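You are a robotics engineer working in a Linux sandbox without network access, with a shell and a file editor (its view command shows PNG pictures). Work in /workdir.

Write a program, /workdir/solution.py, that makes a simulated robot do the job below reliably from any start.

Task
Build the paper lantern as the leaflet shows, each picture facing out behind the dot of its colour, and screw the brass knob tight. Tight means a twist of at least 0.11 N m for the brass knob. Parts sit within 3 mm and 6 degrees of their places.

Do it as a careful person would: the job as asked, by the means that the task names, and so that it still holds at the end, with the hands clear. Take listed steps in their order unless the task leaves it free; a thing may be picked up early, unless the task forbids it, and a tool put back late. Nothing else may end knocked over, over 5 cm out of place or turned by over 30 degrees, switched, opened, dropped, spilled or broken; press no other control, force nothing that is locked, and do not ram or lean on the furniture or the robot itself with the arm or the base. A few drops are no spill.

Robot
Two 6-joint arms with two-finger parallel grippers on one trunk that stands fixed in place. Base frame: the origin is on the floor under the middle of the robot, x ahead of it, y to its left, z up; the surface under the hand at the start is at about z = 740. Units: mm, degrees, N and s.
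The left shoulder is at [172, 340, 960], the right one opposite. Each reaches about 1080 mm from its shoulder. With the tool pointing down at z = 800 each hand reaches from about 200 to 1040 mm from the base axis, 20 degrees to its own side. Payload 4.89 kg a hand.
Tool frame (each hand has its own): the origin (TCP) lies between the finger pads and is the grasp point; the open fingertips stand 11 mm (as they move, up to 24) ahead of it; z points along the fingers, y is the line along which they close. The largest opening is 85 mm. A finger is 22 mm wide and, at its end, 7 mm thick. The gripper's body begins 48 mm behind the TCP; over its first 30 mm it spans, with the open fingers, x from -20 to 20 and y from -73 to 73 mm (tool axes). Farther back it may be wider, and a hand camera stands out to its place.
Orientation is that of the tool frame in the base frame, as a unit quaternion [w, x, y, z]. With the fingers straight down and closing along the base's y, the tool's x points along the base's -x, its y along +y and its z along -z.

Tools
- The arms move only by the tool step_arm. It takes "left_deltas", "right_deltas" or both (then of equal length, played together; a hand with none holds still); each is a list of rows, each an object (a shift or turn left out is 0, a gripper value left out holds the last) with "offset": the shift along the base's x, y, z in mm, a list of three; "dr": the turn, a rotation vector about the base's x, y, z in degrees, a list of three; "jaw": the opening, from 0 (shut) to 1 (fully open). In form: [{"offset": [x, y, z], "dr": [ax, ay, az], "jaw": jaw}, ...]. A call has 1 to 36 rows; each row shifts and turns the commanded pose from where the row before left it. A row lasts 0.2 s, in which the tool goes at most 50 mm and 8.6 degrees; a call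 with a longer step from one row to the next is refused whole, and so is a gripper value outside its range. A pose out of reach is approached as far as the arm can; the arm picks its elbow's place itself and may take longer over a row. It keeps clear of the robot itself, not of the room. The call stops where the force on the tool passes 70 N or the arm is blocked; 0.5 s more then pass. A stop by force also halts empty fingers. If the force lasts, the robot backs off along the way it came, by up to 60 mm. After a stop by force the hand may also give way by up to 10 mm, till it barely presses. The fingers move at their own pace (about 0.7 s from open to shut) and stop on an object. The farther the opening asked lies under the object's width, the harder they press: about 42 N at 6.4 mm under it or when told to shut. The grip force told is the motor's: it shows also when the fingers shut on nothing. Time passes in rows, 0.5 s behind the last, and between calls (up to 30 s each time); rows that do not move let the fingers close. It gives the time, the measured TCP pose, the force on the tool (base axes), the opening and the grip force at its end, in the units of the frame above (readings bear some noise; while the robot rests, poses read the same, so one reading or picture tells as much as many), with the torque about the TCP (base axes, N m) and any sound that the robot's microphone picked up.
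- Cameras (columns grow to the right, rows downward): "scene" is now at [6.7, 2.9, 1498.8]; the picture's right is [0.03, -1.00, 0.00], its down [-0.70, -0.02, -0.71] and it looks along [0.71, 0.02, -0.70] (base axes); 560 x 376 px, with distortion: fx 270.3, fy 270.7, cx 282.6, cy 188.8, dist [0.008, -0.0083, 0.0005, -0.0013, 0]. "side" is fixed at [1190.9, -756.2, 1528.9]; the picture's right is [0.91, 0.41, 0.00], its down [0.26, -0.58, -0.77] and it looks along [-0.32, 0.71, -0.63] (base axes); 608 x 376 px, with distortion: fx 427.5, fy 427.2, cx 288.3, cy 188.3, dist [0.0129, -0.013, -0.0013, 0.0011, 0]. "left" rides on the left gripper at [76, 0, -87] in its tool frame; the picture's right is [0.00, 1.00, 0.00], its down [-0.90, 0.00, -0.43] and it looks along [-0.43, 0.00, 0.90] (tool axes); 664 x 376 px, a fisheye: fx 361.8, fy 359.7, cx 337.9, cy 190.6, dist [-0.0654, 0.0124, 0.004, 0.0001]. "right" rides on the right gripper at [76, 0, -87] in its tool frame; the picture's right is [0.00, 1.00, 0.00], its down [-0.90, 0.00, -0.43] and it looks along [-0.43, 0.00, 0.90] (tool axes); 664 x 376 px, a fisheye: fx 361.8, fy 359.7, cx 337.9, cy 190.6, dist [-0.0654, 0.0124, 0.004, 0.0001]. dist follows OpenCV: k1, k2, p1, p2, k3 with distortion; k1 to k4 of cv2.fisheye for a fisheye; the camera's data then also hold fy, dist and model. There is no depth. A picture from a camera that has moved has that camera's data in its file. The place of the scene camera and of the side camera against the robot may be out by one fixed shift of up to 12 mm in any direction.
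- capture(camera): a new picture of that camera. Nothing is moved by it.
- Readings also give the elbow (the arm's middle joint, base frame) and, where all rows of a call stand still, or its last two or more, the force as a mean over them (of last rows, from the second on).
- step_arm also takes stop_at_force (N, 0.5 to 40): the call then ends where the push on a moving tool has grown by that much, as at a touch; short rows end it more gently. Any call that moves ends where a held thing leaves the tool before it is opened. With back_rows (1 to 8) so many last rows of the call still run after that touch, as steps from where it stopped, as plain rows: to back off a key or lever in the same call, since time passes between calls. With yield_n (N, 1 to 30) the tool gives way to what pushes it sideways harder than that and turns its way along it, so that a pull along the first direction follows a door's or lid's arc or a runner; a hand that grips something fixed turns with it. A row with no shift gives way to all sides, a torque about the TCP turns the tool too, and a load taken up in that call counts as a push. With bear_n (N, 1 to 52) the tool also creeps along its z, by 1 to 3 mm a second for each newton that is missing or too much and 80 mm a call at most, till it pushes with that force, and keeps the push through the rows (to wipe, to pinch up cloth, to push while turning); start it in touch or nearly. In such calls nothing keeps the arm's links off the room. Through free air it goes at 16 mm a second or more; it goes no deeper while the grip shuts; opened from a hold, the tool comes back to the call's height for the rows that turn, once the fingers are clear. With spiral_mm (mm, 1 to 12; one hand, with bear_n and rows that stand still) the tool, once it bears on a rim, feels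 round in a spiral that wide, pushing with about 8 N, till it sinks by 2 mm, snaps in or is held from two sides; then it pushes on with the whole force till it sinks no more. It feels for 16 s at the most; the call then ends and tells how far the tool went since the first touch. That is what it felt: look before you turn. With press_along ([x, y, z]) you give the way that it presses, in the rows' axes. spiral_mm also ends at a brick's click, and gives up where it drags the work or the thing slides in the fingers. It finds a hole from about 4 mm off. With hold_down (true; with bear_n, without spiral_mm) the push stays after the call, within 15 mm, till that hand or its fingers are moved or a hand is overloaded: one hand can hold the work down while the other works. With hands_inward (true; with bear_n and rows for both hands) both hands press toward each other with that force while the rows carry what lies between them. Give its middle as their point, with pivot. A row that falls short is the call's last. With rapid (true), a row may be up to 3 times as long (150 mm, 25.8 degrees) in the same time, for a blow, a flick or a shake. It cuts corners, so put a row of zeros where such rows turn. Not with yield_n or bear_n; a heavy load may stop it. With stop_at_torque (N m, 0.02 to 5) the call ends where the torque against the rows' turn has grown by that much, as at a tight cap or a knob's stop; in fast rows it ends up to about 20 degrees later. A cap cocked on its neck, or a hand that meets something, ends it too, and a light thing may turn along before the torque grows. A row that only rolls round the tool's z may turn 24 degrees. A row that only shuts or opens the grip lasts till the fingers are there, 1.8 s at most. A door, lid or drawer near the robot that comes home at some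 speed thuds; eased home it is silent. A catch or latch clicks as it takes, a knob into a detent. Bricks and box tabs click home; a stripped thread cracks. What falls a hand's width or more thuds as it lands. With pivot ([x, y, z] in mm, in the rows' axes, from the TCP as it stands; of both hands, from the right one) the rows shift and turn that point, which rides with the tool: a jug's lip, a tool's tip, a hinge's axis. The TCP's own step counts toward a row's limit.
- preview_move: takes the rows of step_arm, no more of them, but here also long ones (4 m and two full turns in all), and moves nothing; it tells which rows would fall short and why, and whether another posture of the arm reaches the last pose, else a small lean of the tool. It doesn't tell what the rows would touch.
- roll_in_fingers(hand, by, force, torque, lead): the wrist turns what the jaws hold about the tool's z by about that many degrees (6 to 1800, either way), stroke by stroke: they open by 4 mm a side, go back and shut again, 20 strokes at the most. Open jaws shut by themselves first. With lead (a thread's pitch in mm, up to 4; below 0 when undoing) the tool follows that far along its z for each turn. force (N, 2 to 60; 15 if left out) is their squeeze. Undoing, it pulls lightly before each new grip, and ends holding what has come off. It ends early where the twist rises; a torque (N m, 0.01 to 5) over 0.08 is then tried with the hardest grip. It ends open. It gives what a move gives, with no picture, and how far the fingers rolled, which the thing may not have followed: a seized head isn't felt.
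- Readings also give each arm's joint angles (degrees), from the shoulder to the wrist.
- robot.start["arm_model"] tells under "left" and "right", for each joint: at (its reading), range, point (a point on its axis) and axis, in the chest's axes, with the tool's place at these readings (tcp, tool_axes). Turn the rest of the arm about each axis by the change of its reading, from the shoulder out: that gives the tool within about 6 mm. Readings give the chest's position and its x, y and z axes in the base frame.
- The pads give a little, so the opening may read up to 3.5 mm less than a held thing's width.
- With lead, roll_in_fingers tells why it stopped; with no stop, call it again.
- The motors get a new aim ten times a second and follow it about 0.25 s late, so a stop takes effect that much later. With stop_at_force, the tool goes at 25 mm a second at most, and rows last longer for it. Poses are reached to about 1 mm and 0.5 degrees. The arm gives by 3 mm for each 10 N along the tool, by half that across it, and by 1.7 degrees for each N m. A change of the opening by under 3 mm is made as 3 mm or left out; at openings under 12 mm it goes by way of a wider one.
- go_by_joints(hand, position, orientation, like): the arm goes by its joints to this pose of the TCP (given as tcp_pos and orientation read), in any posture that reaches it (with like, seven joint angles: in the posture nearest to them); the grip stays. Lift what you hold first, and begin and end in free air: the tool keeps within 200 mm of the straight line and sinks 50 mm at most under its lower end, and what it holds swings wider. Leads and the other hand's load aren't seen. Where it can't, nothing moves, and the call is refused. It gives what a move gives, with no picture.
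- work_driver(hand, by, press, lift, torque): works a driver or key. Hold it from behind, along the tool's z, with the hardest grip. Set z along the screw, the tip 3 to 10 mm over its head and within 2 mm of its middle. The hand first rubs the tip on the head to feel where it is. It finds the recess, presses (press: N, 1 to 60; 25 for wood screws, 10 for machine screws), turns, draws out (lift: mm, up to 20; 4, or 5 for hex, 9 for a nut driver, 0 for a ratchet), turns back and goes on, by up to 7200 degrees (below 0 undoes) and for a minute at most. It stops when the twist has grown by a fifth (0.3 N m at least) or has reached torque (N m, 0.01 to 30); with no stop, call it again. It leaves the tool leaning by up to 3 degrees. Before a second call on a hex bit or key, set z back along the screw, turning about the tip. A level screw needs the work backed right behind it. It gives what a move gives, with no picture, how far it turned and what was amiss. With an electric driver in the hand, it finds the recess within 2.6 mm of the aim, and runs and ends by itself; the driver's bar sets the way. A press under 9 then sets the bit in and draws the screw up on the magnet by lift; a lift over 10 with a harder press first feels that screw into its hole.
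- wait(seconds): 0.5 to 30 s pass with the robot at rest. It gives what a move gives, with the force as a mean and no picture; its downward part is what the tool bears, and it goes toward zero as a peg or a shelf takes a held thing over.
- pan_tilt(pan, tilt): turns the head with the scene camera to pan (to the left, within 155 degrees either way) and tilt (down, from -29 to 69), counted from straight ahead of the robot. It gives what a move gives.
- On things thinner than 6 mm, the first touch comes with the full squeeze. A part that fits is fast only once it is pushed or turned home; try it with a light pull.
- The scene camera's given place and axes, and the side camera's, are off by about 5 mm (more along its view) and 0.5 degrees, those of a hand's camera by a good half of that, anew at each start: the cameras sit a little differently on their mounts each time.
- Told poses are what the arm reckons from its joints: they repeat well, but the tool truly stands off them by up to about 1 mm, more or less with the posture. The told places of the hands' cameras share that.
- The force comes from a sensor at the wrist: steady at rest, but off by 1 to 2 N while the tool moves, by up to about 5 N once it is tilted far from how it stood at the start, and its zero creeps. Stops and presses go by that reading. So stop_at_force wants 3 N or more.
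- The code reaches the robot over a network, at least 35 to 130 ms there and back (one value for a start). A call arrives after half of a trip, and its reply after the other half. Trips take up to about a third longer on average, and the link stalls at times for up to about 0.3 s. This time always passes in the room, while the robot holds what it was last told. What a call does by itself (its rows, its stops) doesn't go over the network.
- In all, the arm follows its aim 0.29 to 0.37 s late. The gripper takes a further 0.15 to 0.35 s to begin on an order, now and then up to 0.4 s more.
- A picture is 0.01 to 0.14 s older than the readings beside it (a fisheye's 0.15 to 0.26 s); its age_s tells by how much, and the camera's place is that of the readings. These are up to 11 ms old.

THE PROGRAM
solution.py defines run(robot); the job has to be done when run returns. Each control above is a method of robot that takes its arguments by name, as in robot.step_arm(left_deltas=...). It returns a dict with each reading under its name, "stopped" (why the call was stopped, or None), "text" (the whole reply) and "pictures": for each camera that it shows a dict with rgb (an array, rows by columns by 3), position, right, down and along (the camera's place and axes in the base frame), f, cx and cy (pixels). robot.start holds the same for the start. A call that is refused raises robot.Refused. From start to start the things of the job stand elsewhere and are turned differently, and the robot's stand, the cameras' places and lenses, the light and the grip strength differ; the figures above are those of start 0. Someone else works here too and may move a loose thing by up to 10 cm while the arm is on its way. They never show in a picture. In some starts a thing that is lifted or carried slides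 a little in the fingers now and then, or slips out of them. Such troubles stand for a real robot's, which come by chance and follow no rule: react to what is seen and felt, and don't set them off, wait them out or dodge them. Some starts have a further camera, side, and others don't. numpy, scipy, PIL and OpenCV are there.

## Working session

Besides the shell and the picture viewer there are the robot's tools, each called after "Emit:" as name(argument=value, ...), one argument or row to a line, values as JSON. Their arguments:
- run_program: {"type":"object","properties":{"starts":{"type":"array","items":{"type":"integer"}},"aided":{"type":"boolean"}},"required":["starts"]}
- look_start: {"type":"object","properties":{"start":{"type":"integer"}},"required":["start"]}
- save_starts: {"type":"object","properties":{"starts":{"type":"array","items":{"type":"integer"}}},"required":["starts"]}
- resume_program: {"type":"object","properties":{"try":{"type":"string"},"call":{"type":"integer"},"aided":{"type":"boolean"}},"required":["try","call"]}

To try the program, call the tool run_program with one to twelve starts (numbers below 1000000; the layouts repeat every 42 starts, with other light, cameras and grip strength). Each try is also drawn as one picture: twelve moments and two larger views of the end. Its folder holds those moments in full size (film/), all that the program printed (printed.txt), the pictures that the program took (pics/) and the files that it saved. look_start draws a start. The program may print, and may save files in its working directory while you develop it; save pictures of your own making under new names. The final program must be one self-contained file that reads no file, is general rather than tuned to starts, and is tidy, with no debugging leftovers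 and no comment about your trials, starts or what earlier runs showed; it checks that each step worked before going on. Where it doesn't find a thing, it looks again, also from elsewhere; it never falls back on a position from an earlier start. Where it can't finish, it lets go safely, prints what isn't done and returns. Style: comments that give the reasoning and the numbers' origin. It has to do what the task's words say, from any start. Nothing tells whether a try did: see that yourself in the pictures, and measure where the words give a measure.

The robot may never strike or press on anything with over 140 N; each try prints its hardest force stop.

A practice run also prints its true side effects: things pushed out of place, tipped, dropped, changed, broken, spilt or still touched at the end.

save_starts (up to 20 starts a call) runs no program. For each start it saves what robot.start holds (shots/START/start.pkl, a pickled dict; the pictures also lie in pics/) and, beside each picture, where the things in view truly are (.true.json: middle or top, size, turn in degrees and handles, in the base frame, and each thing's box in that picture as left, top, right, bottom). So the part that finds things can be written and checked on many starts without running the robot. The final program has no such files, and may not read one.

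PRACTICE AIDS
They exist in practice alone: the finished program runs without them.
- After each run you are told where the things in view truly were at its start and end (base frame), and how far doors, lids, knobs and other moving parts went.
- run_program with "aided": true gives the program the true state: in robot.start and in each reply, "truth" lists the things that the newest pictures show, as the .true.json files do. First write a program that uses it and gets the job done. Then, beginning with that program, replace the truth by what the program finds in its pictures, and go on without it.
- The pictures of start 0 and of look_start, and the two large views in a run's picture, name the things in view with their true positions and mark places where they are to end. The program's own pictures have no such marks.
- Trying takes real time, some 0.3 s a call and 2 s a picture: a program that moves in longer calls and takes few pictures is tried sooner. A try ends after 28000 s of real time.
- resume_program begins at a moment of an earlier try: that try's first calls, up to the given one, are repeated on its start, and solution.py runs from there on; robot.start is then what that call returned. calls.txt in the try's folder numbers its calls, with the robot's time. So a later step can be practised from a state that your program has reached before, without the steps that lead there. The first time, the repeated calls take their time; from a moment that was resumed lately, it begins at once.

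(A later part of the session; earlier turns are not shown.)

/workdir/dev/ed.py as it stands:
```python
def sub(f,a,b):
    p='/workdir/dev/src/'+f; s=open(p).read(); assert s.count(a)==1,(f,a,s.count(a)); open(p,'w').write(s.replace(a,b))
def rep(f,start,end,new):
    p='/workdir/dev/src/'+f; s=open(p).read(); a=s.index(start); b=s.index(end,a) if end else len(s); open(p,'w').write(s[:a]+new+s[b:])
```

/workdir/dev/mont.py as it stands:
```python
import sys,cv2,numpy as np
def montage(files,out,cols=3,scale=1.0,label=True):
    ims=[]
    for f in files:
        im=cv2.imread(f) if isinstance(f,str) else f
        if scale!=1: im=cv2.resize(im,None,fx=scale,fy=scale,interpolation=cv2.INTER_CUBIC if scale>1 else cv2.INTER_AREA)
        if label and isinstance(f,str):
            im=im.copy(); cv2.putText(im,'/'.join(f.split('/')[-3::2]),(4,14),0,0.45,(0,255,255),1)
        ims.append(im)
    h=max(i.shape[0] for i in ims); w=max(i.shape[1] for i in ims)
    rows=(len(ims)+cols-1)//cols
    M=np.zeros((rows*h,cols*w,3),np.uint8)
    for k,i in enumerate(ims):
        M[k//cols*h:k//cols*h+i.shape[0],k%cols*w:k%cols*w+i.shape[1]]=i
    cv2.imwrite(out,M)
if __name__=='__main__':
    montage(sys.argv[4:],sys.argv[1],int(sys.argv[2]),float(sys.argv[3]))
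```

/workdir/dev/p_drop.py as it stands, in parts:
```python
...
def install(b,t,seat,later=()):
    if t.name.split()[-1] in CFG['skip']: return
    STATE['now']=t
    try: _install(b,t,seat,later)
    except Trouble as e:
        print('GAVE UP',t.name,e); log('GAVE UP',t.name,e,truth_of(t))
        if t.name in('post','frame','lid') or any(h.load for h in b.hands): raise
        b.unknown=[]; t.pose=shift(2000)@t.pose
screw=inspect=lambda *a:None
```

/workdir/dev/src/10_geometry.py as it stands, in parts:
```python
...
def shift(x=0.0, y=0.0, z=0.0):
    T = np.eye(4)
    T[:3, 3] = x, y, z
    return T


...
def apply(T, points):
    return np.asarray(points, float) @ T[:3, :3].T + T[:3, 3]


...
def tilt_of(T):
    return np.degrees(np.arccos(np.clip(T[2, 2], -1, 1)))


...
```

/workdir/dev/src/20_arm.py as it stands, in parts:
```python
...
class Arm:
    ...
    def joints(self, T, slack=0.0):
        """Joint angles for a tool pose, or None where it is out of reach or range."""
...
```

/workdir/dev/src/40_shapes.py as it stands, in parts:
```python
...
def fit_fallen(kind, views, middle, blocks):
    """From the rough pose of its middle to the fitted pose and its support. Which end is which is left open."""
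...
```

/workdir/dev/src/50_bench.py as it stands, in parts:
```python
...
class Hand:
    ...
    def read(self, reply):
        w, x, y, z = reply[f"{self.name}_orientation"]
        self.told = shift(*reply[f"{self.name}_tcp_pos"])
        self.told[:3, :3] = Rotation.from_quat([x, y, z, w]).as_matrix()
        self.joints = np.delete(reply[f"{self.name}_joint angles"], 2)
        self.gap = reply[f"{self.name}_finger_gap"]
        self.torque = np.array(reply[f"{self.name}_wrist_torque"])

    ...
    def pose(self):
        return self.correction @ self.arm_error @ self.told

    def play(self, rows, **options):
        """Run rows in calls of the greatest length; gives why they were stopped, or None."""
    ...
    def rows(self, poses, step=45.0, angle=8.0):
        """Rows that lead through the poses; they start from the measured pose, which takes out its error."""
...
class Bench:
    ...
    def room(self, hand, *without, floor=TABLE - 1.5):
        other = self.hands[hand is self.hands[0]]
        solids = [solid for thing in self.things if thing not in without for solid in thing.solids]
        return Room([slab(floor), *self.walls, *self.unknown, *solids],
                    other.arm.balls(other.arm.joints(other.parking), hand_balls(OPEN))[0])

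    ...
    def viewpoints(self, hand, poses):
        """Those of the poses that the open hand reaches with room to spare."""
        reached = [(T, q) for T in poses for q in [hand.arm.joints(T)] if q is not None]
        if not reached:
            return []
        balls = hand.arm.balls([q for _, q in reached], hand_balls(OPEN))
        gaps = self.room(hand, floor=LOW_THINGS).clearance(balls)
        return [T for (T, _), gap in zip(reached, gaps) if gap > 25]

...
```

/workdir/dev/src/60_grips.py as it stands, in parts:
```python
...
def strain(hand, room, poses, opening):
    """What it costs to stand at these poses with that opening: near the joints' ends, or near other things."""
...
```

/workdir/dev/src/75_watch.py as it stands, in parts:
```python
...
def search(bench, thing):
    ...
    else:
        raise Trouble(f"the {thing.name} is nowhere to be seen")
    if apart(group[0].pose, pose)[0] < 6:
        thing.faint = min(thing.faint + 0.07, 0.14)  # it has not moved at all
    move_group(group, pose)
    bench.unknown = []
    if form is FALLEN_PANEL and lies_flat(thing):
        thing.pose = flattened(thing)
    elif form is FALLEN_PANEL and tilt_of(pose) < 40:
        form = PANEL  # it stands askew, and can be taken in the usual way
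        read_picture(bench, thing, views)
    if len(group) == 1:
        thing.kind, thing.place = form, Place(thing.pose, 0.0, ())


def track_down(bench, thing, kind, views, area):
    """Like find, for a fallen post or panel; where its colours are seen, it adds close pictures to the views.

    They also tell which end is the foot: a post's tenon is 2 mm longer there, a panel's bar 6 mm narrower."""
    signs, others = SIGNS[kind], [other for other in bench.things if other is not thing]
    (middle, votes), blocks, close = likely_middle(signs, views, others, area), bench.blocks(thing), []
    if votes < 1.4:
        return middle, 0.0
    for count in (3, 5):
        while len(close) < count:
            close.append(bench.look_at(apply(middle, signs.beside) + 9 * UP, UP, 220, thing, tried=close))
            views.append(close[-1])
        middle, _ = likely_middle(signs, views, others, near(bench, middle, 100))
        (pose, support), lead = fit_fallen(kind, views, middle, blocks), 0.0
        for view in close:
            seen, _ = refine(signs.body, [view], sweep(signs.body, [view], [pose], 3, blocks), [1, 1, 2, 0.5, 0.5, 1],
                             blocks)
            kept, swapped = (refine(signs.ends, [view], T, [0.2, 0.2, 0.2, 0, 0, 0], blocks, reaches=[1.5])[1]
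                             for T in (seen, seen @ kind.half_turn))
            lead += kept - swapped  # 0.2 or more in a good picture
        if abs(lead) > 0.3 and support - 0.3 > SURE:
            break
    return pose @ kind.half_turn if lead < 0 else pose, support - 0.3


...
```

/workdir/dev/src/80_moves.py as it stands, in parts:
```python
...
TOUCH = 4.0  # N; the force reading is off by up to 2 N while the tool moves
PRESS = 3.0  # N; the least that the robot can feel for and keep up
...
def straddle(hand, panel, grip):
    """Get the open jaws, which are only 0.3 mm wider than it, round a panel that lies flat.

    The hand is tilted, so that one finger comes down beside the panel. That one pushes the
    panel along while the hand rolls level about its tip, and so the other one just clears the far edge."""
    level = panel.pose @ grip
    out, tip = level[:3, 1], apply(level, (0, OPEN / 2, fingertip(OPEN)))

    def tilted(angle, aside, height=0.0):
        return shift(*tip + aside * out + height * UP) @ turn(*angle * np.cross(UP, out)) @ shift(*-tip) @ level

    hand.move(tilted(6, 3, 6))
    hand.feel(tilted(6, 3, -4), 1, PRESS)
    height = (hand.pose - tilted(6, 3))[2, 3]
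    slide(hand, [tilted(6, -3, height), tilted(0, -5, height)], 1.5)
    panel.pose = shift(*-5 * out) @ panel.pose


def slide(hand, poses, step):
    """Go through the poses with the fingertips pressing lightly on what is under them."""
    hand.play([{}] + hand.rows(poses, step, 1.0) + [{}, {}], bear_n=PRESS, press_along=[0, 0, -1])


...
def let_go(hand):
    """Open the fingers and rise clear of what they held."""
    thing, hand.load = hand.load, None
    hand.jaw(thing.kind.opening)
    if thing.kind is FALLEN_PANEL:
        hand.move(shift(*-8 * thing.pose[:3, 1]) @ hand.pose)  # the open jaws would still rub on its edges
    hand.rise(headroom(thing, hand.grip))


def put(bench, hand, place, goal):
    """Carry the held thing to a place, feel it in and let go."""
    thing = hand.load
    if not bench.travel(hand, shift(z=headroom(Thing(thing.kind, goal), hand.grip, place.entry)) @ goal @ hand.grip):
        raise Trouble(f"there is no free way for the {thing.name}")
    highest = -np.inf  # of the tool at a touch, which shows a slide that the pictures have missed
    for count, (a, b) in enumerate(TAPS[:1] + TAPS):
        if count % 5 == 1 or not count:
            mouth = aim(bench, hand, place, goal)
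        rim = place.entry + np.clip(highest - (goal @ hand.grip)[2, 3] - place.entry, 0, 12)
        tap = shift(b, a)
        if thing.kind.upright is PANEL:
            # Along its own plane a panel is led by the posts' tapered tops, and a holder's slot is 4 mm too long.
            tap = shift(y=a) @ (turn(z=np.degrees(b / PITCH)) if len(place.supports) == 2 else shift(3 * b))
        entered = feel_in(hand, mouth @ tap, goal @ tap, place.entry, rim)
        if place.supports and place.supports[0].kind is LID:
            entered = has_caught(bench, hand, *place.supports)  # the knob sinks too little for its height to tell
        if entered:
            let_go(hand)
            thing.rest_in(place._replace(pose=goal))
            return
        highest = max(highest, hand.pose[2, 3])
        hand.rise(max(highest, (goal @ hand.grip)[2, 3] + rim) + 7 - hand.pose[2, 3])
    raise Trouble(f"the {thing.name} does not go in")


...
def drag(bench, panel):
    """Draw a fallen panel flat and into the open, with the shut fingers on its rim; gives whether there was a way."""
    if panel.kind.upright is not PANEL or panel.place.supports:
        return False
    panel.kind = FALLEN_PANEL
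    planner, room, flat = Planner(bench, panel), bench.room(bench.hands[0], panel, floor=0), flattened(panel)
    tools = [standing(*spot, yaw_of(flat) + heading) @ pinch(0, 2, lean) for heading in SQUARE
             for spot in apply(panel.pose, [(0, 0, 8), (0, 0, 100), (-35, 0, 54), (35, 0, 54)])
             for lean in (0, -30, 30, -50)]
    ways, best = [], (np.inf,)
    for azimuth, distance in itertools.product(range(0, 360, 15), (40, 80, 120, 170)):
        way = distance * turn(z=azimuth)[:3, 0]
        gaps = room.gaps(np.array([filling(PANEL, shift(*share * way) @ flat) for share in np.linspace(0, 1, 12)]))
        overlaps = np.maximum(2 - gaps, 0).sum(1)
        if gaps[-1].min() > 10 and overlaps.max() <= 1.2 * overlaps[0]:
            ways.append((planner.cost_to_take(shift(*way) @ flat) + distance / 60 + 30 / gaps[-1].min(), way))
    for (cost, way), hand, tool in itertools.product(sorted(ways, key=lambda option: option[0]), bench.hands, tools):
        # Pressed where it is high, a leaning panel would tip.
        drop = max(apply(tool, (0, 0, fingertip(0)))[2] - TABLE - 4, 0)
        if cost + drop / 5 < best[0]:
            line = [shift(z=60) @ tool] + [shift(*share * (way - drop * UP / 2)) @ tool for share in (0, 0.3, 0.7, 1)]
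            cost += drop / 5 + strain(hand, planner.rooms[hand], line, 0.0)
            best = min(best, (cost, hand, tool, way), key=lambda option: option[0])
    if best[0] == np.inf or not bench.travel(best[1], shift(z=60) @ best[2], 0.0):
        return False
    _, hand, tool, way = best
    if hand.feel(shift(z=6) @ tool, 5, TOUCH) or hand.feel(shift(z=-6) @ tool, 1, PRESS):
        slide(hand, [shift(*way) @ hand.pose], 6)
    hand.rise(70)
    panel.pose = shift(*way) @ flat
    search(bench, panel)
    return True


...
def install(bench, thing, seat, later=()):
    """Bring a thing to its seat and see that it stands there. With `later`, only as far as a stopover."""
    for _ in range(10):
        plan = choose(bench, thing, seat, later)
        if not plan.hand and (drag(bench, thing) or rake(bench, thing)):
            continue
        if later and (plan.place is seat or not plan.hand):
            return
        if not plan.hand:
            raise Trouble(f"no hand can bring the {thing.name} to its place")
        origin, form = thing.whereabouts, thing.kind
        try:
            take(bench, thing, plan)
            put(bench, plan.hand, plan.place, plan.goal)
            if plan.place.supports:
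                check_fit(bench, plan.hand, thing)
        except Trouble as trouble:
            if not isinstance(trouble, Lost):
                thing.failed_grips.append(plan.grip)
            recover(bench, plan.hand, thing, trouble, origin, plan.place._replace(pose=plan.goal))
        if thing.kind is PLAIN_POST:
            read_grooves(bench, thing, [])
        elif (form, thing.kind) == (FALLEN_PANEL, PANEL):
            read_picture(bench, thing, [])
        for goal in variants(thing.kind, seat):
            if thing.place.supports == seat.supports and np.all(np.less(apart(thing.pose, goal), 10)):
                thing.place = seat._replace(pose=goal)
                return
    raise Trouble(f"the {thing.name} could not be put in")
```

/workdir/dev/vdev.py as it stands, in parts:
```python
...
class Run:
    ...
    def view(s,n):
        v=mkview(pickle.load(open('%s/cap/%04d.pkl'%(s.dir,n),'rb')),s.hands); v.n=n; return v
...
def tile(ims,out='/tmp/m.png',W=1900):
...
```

```bash
cd /workdir/dev; cat v.py; grep -a 'capture\|found\|DROP' ../runs/036_start1184/log.txt | awk '/DROP/{p=1} p' | head -40 | cut -c1-60 | tr '\n' ';'; echo; grep -a 'capture\|found\|DROP' ../runs/036_start1183/log.txt | awk '/DROP/{p=1} p' | head -70 | cut -c1-40 | tr '\n' ';' | sed 's/ capture right//g';echo; grep -a 'capture\|found\|DROP' ../runs/036_start1185/log.txt | awk '/DROP/{p=1} p' | head -20 | cut -c1-40 | tr '\n' ';' | sed 's/ capture right//g'; echo; grep -a 'capture\|found\|DROP' ../runs/036_start1186/log.txt | awk '/DROP/{p=1} p' | head -40 | cut -c1-40 | tr '\n' ';' | sed 's/ capture left//g'; echo;  grep -a -B40 -m1 '!! track_down' ../runs/036_start1182/log.txt | grep -v 'tip err' | cut -c1-200
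```

```text
exec(open('/workdir/dev/vdev.py').read())
r=Run(sys.argv[1]); z=float(sys.argv[2])
ims=[]
for n in sys.argv[3:]:
    v=r.view(int(n)); im=cv2.resize(v.rgb[...,::-1].astype(np.uint8),None,fx=z,fy=z,interpolation=cv2.INTER_CUBIC); cv2.putText(im,n,(3,14),0,.5,(0,255,255)); ims.append(im)
tile(ims)
DROP green panel row 12;#193 capture right;#195 capture right;#197 capture right;#199 capture right;#201 capture right;#203 capture right;#205 capture right;#207 capture right;#209 capture right;#212 capture right;   found FALLEN_PANEL [ 673.8 -578.6  782.5] T[green d[-2.  ;#218 capture right;#221 capture right;DROP purple panel row 9;#229 capture right;#231 capture right;#233 capture right;#235 capture right;#237 capture right;#239 capture right;#241 capture right;#243 capture right;   found FALLEN_PANEL [ 830.5 -216.8  750.1] T[purple d[-0.6;#250 capture right;#252 capture right;#254 capture right;#256 capture right;#258 capture right;   found FALLEN_PANEL [ 831.2 -217.2  751.6] T[purple d[-0. ;#265 capture right;#267 capture right;#269 capture right;#271 capture right;#273 capture right;   found FALLEN_PANEL [ 830.9 -218.   751.2] T[purple d[-0.3;#280 capture right;#282 capture right;#284 capture right;#286 capture right;
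DROP green panel row 27;#180;#182;#185;#187;#189;#191;#193;#195;   found FALLEN_PANEL [ 650.8 -209.7  74;#202;#204;#206;#208;#210;   found FALLEN_PANEL [ 673.  -239.8  74;#217;#219;#221;#223;#225;   found FALLEN_PANEL [ 699.3 -275.   74;#227;#230;#244;#247;#262;#264;#266;#268;#271;#276;#285;#288;#291;DROP purple panel row 9;#299;#301;#303;#305;#307;   found FALLEN_PANEL [ 712.1 -291.2  75;#314;#316;#318;#320;#322;   found FALLEN_PANEL [ 713.2 -292.3  75;#329;#331;#333;#335;#337;   found FALLEN_PANEL [ 715.  -295.7  75;#344;#346;#348;#350;#352;   found FALLEN_PANEL [ 716.9 -299.2  75;#359;#361;#363;#365;#367;   found FALLEN_PANEL [ 720.1 -303.8  75;#374;#376;#378;#380;
DROP green panel row 29;#186;#188;#190;#192;#194;#196;#198;#200;   found FALLEN_PANEL [ 750.6 -210.9  74;#203;#206;DROP purple panel lift 10;#214;#217;#220;#225;#233;#236;#239;
DROP green panel row 8;#185;#187;#189;#191;#193;#195;#197;#199;   found FALLEN_PANEL [582.8 330.9 782.6;#204;#207;DROP purple panel lift 7;#214;#216;#219;#224;#229;#237;#240;#243;DROP red panel row 13;#251;#253;#255;#257;#259;   found FALLEN_PANEL [653.2 135.6 780.8;#264;#267;#272;#281;
#389 t=824  right_deltas=3 rows stop_at_force=4.0 -> [818.9, -532.8, 829.9] F[0.3, -2.0, 0.4] T[0.2, 0.11, 0.2] gap 84.8/19.8  
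#390 t=825  right_deltas=3 rows stop_at_force=4.0 -> [819.3, -532.0, 828.3] F[0.4, -1.7, 0.0] T[0.17, 0.09, 0.17] gap 84.8/19.8  
#391 t=827  right_deltas=14 rows stop_at_force=4.0 -> [819.4, -533.2, 826.1] F[0.4, -1.6, 1.0] T[0.13, 0.07, 0.15] gap 84.8/19.6 stopped in row 6 (right hand): TOUCH 
#392 t=828  right_deltas=3 rows -> [819.1, -533.2, 833.3] F[-0.1, -1.7, -0.5] T[0.18, 0.0, 0.13] gap 84.8/19.6  
#393 t=830  right_deltas=4 rows stop_at_force=4.0 -> [825.3, -540.4, 830.3] F[0.1, -1.6, -0.2] T[0.15, 0.05, 0.15] gap 84.8/19.8  
#394 t=831  right_deltas=4 rows stop_at_force=4.0 -> [826.3, -541.3, 828.3] F[0.1, -1.7, -0.1] T[0.18, 0.07, 0.15] gap 84.8/19.6  
#395 t=833  right_deltas=14 rows stop_at_force=4.0 -> [826.4, -541.3, 825.9] F[0.4, -1.8, 1.3] T[0.11, 0.08, 0.18] gap 84.8/19.7 stopped in row 6 (right hand): TOUCH 
#396 t=834  right_deltas=3 rows -> [826.2, -541.2, 833.3] F[0.3, -1.5, -0.2] T[0.16, 0.09, 0.15] gap 84.8/19.9  
#397 t=836  right_deltas=4 rows stop_at_force=4.0 -> [821.0, -531.9, 830.9] F[0.3, -1.9, 0.0] T[0.2, 0.07, 0.18] gap 84.8/19.5  
#398 t=837  right_deltas=4 rows stop_at_force=4.0 -> [820.2, -531.7, 827.7] F[0.4, -1.8, 0.0] T[0.17, 0.1, 0.17] gap 84.8/19.9  
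#399 t=839  right_deltas=14 rows stop_at_force=4.0 -> [820.1, -531.7, 826.1] F[0.7, -1.9, 0.8] T[0.15, 0.08, 0.21] gap 84.8/19.7 stopped in row 6 (right hand): TOUCH 
#400 t=840  right_deltas=3 rows -> [820.1, -531.9, 833.1] F[0.6, -1.9, -0.3] T[0.18, 0.07, 0.16] gap 84.8/19.6  
#401 t=841  right_deltas=4 rows stop_at_force=4.0 -> [827.5, -540.1, 830.4] F[0.5, -1.3, -0.1] T[0.13, 0.1, 0.13] gap 84.8/19.8  
#402 t=843  right_deltas=4 rows stop_at_force=4.0 -> [827.4, -541.1, 828.3] F[0.2, -1.4, 0.3] T[0.1, 0.09, 0.15] gap 84.8/19.5  
#403 t=845  right_deltas=14 rows stop_at_force=4.0 -> [827.1, -539.9, 825.8] F[-0.3, -1.4, 0.8] T[0.15, 0.04, 0.16] gap 84.8/19.9 stopped in row 6 (right hand): TOUCH 
#404 t=846  right_deltas=3 rows -> [827.1, -540.0, 833.0] F[0.1, -1.8, -0.5] T[0.19, 0.04, 0.16] gap 84.8/19.5  
#405 t=850  right_deltas=34 rows -> [589.6, -387.1, 965.8] F[-0.2, -0.5, -0.7] T[0.09, -0.02, -0.04] gap 77.5/0.0 stopped in row 16 (right hand): the held thing left the tool heard:thud
#406 t=851  right_deltas=1 rows -> [589.7, -386.9, 966.0] F[0.3, -0.3, -1.0] T[0.05, 0.05, 0.01] gap 84.8/0.0  
#407 t=853  right_deltas=4 rows -> [589.6, -387.1, 986.0] F[-0.1, -0.4, -1.3] T[0.06, -0.01, -0.02] gap 84.8/0.0  
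== SEARCH green panel [ 504.9 -395.7  742.1]
#408 t=856  right_deltas=7 rows -> [473.9, -527.2, 932.6] F[0.1, -0.4, -0.9] T[0.05, -0.01, 0.04] gap 84.8/0.1  
#409 capture right
#410 t=859  right_deltas=8 rows -> [376.0, -357.6, 933.1] F[-0.2, -0.8, -0.1] T[0.1, -0.01, 0.02] gap 84.8/0.1  
#411 capture right
   middle [ 379.4 -283.1  774.9] votes 2.07 1.1s
#412 t=863  right_deltas=5 rows -> [411.3, -354.3, 882.6] F[-0.7, -0.3, -0.4] T[0.03, -0.1, 0.0] gap 84.8/0.0  
#413 capture right
#414 t=868  right_deltas=17 rows -> [259.7, -337.2, 881.0] F[0.3, -0.1, -0.1] T[0.01, 0.04, -0.01] gap 84.8/0.0  
   !! track_down Trouble the right arm did not get through: None
```

```bash
cd /workdir/dev; cat > vv.py <<'E'
exec(open('/workdir/dev/vdev.py').read())
ims=[]
for a in sys.argv[2:]:
    run,n=a.split(':'); v=Run(run).view(int(n)); z=float(sys.argv[1]); im=cv2.resize(v.rgb[...,::-1].astype(np.uint8),None,fx=z,fy=z,interpolation=cv2.INTER_CUBIC); cv2.putText(im,a,(3,14),0,.5,(0,255,255)); ims.append(im)
tile(ims)
E
grep -n "class Run" -A12 vdev.py | cut -c1-200; ./py vv.py 1 036_start1184:207 036_start1184:241 036_start1183:305 036_start1185:198 036_start1186:197 036_start1186:257
```

```text
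12:class Run:
13-    def __init__(s,pat):
14-        s.dir=glob.glob('/workdir/runs/*'+pat)[0]; s.name=os.path.basename(s.dir); s.hands={n:FakeHand(n) for n in('left','right')}
15-        if os.path.exists(s.dir+'/info.pkl'):
16-            s.info=pickle.load(open(s.dir+'/info.pkl','rb')); s.things=s.info['things']
17-        if os.path.exists(s.dir+'/cal.pkl'):
18-            for n,e in pickle.load(open(s.dir+'/cal.pkl','rb')).items(): s.hands[n].camera_error=e
19-    def view(s,n):
20-        v=mkview(pickle.load(open('%s/cap/%04d.pkl'%(s.dir,n),'rb')),s.hands); v.n=n; return v
21-    def views(s,*tags,hand=None):
22-        out=[]
23-        for n,t in s.info['tags'].items():
24-            if any(t.startswith(k) or (k.startswith('*') and k[1:] in t and not t.startswith('side')) for k in tags):
```

View /tmp/m.png

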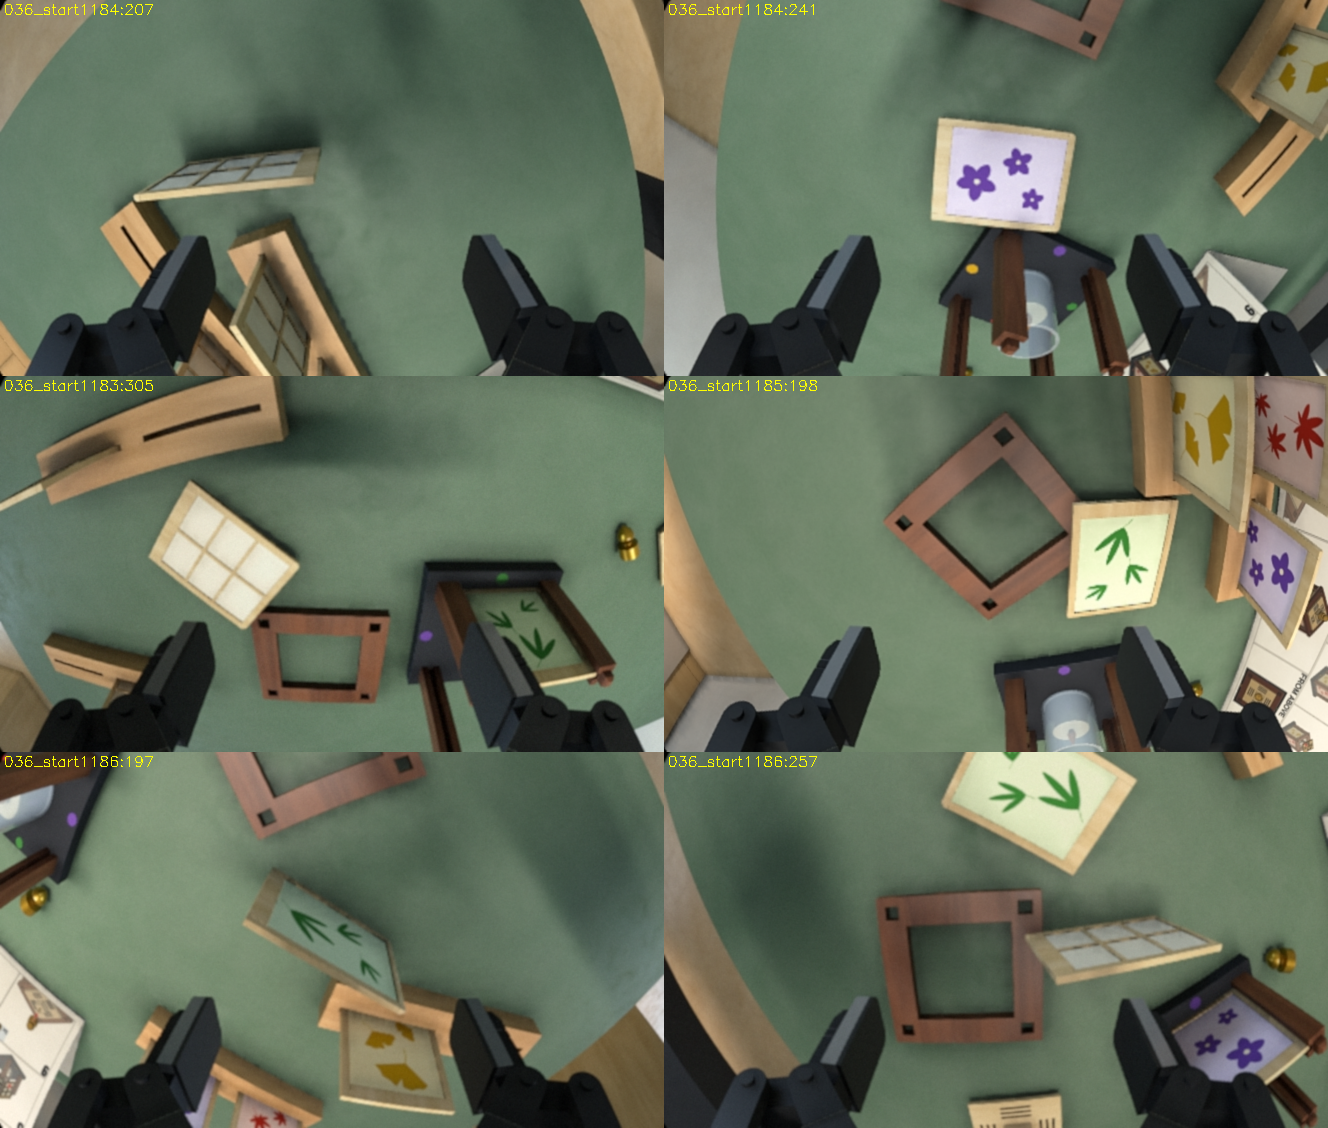

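```bash
cd /workdir; cat > solution.py <<'E'
import cv2
def run(robot):
    r=robot.capture(camera='right'); cv2.imwrite('/tmp/m.png',cv2.resize(r['pictures']['right']['rgb'][...,::-1].copy(),None,fx=1.5,fy=1.5))
    print(robot.start['right_tcp_pos'],robot.start['right_orientation'])
    for t in r['truth']:
        if 'green' in t['name'] or 'holder' in t['name'] or 'yellow' in t['name']: print({k:t[k] for k in t if k in('name','centre','yaw','tilt','axes','up')})
E
grep -a -B1 -A16 'lean 40 cost 5.8 \[ 833.7' runs/036_start1182/log.txt | grep -v 'tip err' | cut -c1-190;  grep -a -A38 'lean 40 cost 5.8 \[ 833.7' runs/036_start1182/log.txt | tail -22| cut -c1-190
```

```text
#305 t=690  right_deltas=8 rows -> [450.0, -375.1, 823.3] F[0.2, 0.2, -0.6] T[-0.05, 0.03, 0.01] gap 85.1/0.1  
== choose green panel [ 412.  -413.   742.1]  right lean 40 cost 5.8 [ 833.7 -528.7  746. ] 0.3s
#306 t=695  right_deltas=19 rows -> [451.3, -373.8, 819.5] F[0.1, 1.4, -0.7] T[-0.2, 0.0, 0.12] gap 85.1/0.0  
#307 capture right
   confirm green panel (0.1 0.0 1.0|0.0 0.0 -0.0) sup 0.73 T[green d[-0.2  0.6  0.1] yaw -45.0/-45 tilt 90/90.0]
#308 t=696  right_deltas=3 rows -> [451.2, -373.6, 817.6] F[0.0, 1.5, -0.4] T[-0.2, 0.0, 0.12] gap 85.1/0.1  
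#309 t=699  right_deltas=12 rows stop_at_force=6.0 -> [452.3, -373.9, 765.1] F[0.4, 1.0, -0.1] T[-0.11, -0.01, 0.07] gap 85.1/0.0  
#310 capture right
   confirm green panel (-0.0 0.0 -0.1|-0.0 -0.0 0.0) sup 0.89 T[green d[-0.4  0.5  0.1] yaw -45.0/-45 tilt 90/90.0]
#311 t=701  right_deltas=3 rows -> [449.9, -371.3, 767.0] F[0.1, 1.3, -0.8] T[-0.18, 0.01, 0.08] gap 85.1/0.1  
#312 t=703  right_deltas=12 rows stop_at_force=3.0 -> [448.4, -371.3, 760.2] F[-0.1, 1.6, 0.6] T[-0.16, 0.0, 0.08] gap 85.1/0.1 stopped in row 10 (right hand): TOUCH 
#313 t=707  right_deltas=14 rows bear_n=3.0 press_along=[0, 0, -1] -> [454.7, -376.2, 755.7] F[0.4, 0.7, 2.8] T[-0.15, 0.01, 0.11] gap 85.1/0.3  
#314 t=709  right_deltas=1 rows -> [454.7, -375.9, 756.1] F[0.1, 1.6, 4.5] T[-0.24, -0.01, 0.2] gap 84.8/19.4  
#315 t=712  right_deltas=14 rows stop_at_force=20 -> [455.7, -378.1, 817.7] F[0.2, 1.4, -1.5] T[-0.26, 0.08, 0.08] gap 84.8/19.9  
#316 t=719  right_deltas=29 rows -> [823.5, -536.0, 883.9] F[0.9, -1.7, 0.2] T[0.16, 0.17, 0.19] gap 84.8/20.0  
#317 t=722  right_deltas=13 rows stop_at_force=4.0 -> [823.9, -536.2, 827.8] F[0.5, -1.8, 0.3] T[0.16, 0.12, 0.18] gap 84.8/20.2  
#318 t=724  right_deltas=4 rows stop_at_force=4.0 -> [823.3, -536.2, 826.0] F[1.6, -1.4, 2.9] T[0.13, 0.08, 0.14] gap 84.8/20.2  
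      tip err (-0.3 0.0 0.3|-0.1 0.0 0.5)
#319 t=725  right_deltas=12 rows stop_at_force=4.0 -> [822.8, -536.4, 826.0] F[0.6, -1.3, 1.3] T[0.11, 0.14, 0.15] gap 84.8/20.2 stopped in row 4 (right hand): TOUCH 
      tip err (-0.3 -0.5 10.3|-0.2 -0.0 -0.0)
#320 t=726  right_deltas=3 rows -> [823.4, -536.5, 832.8] F[0.7, -1.6, -0.6] T[0.18, 0.09, 0.15] gap 84.8/19.8  
#321 t=728  right_deltas=2 rows stop_at_force=4.0 -> [823.5, -536.5, 830.2] F[0.5, -1.3, 0.2] T[0.12, 0.11, 0.13] gap 84.8/19.4  
      tip err (0.2 -0.0 0.2|-0.2 -0.0 -0.0)
#322 t=729  right_deltas=4 rows stop_at_force=4.0 -> [823.7, -536.4, 828.2] F[0.8, -1.3, 0.3] T[0.1, 0.17, 0.16] gap 84.8/19.8  
      tip err (0.2 0.2 0.2|-0.2 -0.0 -0.0)
#323 t=731  right_deltas=14 rows stop_at_force=4.0 -> [823.2, -536.7, 826.1] F[0.4, -1.4, 1.0] T[0.09, 0.11, 0.15] gap 84.8/19.1 stopped in row 6 (right hand): TOUCH 
      tip err (0.1 -0.2 10.5|0.0 0.0 -0.0)
#324 t=732  right_deltas=3 rows -> [823.0, -536.4, 833.1] F[0.5, -1.5, -0.2] T[0.15, 0.09, 0.13] gap 84.8/20.1  
#325 t=733  right_deltas=2 rows stop_at_force=4.0 -> [823.1, -536.6, 830.1] F[0.5, -2.3, 0.2] T[0.22, 0.11, 0.23] gap 84.8/19.3  
      tip err (-0.0 0.7 0.0|0.0 0.0 -0.0)
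#326 t=735  right_deltas=4 rows stop_at_force=4.0 -> [822.2, -537.4, 827.7] F[0.7, -2.0, 0.0] T[0.21, 0.13, 0.19] gap 84.8/19.6  
      tip err (0.1 -0.5 -0.4|0.0 0.0 -0.0)
#327 t=736  right_deltas=14 rows stop_at_force=4.0 -> [822.0, -537.5, 826.1] F[0.8, -1.8, 0.7] T[0.17, 0.14, 0.18] gap 84.8/20.0 stopped in row 6 (right hand): TOUCH 
      tip err (0.1 -0.7 10.5|0.0 0.0 -0.0)
#328 t=738  right_deltas=3 rows -> [822.1, -537.5, 833.0] F[0.5, -1.4, -0.3] T[0.14, 0.08, 0.11] gap 84.8/19.6  
#329 t=739  right_deltas=2 rows stop_at_force=4.0 -> [824.1, -535.4, 830.1] F[0.6, -1.4, 0.2] T[0.1, 0.13, 0.15] gap 84.8/19.7  
      tip err (-0.4 0.4 0.0|0.0 0.0 -0.0)
#330 t=740  right_deltas=4 rows stop_at_force=4.0 -> [824.1, -536.5, 827.6] F[0.6, -1.4, 0.0] T[0.12, 0.13, 0.18] gap 84.8/20.1  
```

Emit:
resume_program(
  try="036_start1182",
  call=317,
  aided=true,
)

```text
start 1182: the program ran to its end; ended at 722 s after 1 calls; force stops 0; side effects: an bamboo is still touched; picture: runs/037_start1182/film.png
truly, at the start (base frame, mm): battery candle middle [622.0, 31.0, 765.0], turned -26.0 degrees; frosted glass chimney middle [525.0, 429.0, 773.0], turned -158.0 degrees; grooved post middle [797.0, 223.0, 812.0], turned 85.0 degrees; grooved post middle [747.0, 227.0, 812.0], turned -5.0 degrees; grooved post middle [698.0, 231.0, 812.0], turned -95.0 degrees; grooved post middle [648.0, 236.0, 812.0], turned -5.0 degrees; yellow ginkgo panel middle [770.0, -442.0, 800.0], turned 126.0 degrees; red maple panel middle [584.0, -432.0, 800.0], turned 79.0 degrees; green bamboo panel middle [834.0, -529.0, 800.0], turned 126.0 degrees; purple violet panel middle [605.0, -326.0, 800.0], turned 79.0 degrees; top frame middle [823.0, -257.0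, 745.0], turned 77.0 degrees; lantern lid middle [552.0, 251.0, 757.0], turned 169.0 degrees; brass knob middle [690.0, 86.0, 751.0], turned 19.0 degrees; panel holder middle [595.0, -379.0, 754.0], turned 79.0 degrees; post holder middle [723.0, 229.0, 749.0], turned 85.0 degrees; leaflet middle [397.0, -61.0, 873.0], turned 95.0 degrees
truly, at the end (base frame, mm): battery candle middle [749.0, -101.0, 784.0], turned -26.0 degrees; frosted glass chimney middle [750.0, -100.0, 791.0], turned 121.0 degrees; grooved post middle [702.0, -52.0, 812.0], turned -90.0 degrees; grooved post middle [702.0, -148.0, 812.0], turned 0.0 degrees; grooved post middle [798.0, -52.0, 812.0], turned -180.0 degrees; grooved post middle [798.0, -148.0, 812.0], turned 90.0 degrees; yellow ginkgo panel middle [769.0, -442.0, 800.0], turned 126.0 degrees; red maple panel middle [584.0, -432.0, 800.0], turned 79.0 degrees; green bamboo panel middle [837.0, -526.0, 824.0], turned -54.0 degrees; purple violet panel middle [605.0, -326.0, 800.0], turned 79.0 degrees; top frame middle [823.0, -257.0, 745.0], turned 77.0 degrees; lantern lid middle [552.0, 251.0, 757.0], turned 169.0 degrees; brass knob middle [690.0, 86.0, 751.0], turned 19.0 degrees; panel holder middle [801.0, -485.0, 754.0], turned 126.0 degrees; panel holder middle [595.0, -379.0, 754.0], turned 79.0 degrees; iron lantern base middle [750.0, -100.0, 753.0], turned 90.0 degrees
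[823.8, -536.3, 827.7] [0.33, -0.29, 0.892, 0.109]
{'name': 'yellow ginkgo panel', 'centre': [769.0, -442.0, 800.0], 'yaw': 126.0, 'tilt': 0}
{'name': 'green bamboo panel', 'centre': [837.0, -526.0, 824.0], 'yaw': -54.0, 'tilt': 1}
{'name': 'panel holder', 'centre': [801.0, -485.0, 754.0], 'yaw': 126.0, 'tilt': 0}
{'name': 'panel holder', 'centre': [595.0, -379.0, 754.0], 'yaw': 79.0, 'tilt': 0}
```

View /tmp/m.png

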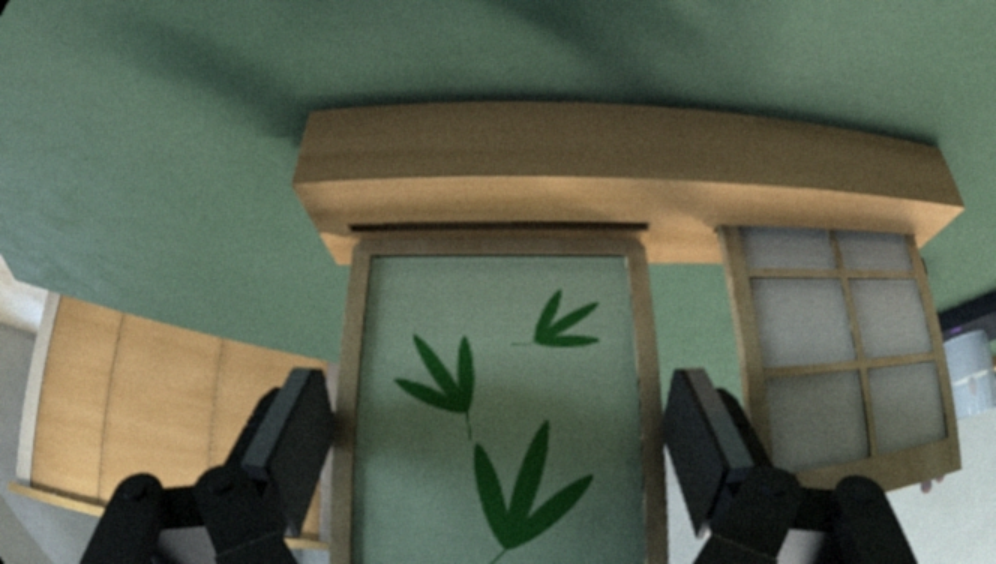

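```bash
cd /workdir/dev; ./devmode.sh; ./py - <<'P'
from ed import *
sub('80_moves.py','''        if thing.kind.upright is PANEL:
            # Along''','''        if thing.kind is FALLEN_PANEL:
            tap = shift(y=0.9 * (count // 2) * (-1) ** count)  # the jaws centre it along the slot, but not across
        elif thing.kind is PANEL:
            # Along''')
sub('80_moves.py','''def slide(hand, poses, step):
    """Go through the poses with the fingertips pressing lightly on what is under them."""
    hand.play([{}] + hand.rows(poses, step, 1.0) + [{}, {}], bear_n=PRESS, press_along=[0, 0, -1])
''','''def slide(hand, poses, step, force):
    """Go through the poses with the fingertips pressing on what is under them; the push takes a second to build up."""
    hand.play([{}] * 5 + hand.rows(poses, step, 1.0) + [{}, {}], bear_n=force, press_along=[0, 0, -1])
''')
sub('80_moves.py',"tilted(0, -5, height)], 1.5)","tilted(0, -5, height)], 1.5, PRESS)")
sub('80_moves.py',"slide(hand, [shift(*way) @ hand.pose], 6)","slide(hand, [shift(*way) @ hand.pose], 6, TOUCH)")
sub('80_moves.py','''    if panel.kind.upright is not PANEL or panel.place.supports:
        return False
    panel.kind = FALLEN_PANEL
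''','''    if panel.kind is not FALLEN_PANEL:
        return False
''')
sub('80_moves.py','''            line = [shift(z=60) @ tool] + [shift(*share * (way - drop * UP / 2)) @ tool for share in (0, 0.3, 0.7, 1)]
            cost += drop / 5 + strain(hand, planner.rooms[hand], line, 0.0)
''','''            line = [shift(*share * (way - drop * UP / 2)) @ tool for share in (0, 0.3, 0.7, 1)]
            cost += drop / 5 + max(strain(hand, planner.rooms[hand], line, 0.0),
                                   strain(hand, bench.room(hand), [shift(z=z) @ tool for z in (15, 60)], 0.0))
''')
sub('75_watch.py','''    elif form is FALLEN_PANEL and tilt_of(pose) < 40:
        form = PANEL  # it stands askew, and can be taken in the usual way
''','''    elif form is FALLEN_PANEL and abs(pose[2, 1]) < 0.65:
        form = PANEL  # it stands on an edge, and can be taken by its faces as usual
''')
sub('75_watch.py','''        (pose, support), lead = fit_fallen(kind, views, middle, blocks), 0.0
''','''        pose, support = fit_fallen(kind, views, middle, blocks)
        lead = 0.6 * pose[2, 2] ** 3  # what still stands has hardly turned over
''')
sub('50_bench.py','''        """Those of the poses that the open hand reaches with room to spare."""
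        reached = [(T, q) for T in poses for q in [hand.arm.joints(T)] if q is not None]
''','''        """Those of the poses that the open hand reaches with room to spare, also to the robot's trunk."""
        reached = [(T, q) for T in poses for q in [hand.arm.joints(T)]
                   if q is not None and min(T[0, 3], apply(T, (0, 0, -TOOL))[0]) > 300]
''')
sub('80_moves.py',"    for _ in range(10):\n        plan = choose","    for _ in range(12):\n        plan = choose")
P
./py - <<'P'
exec(open('/workdir/dev/vdev.py').read())
import re
print(open('/workdir/runs/036_start1182/calls.txt').read().splitlines()[413][:600])
P
```

```text
414 867.6 s step_arm
```

```bash
cd /workdir/dev; ./py - <<'P'
from ed import *
sub('50_bench.py','''        reached = [(T, q) for T in poses for q in [hand.arm.joints(T)]
                   if q is not None and min(T[0, 3], apply(T, (0, 0, -TOOL))[0]) > 300]
''','''        reached = [(T, q) for T in poses for q in [hand.arm.joints(T)] if q is not None and T[0, 3] > 320]
''')
P
sed -i 's/b.unknown=\[\]; t.pose=shift(2000)@t.pose/raise/' p_drop.py; echo '{"checkpoints":true,"patch":"/workdir/dev/p_drop.py","drop":{"panel":4},"lift":0.15,"skip":["frame","lid","knob"]}' > cfg.json; cat ../solution.py
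```

```text
exec(open('/workdir/dev/main.py').read())
```

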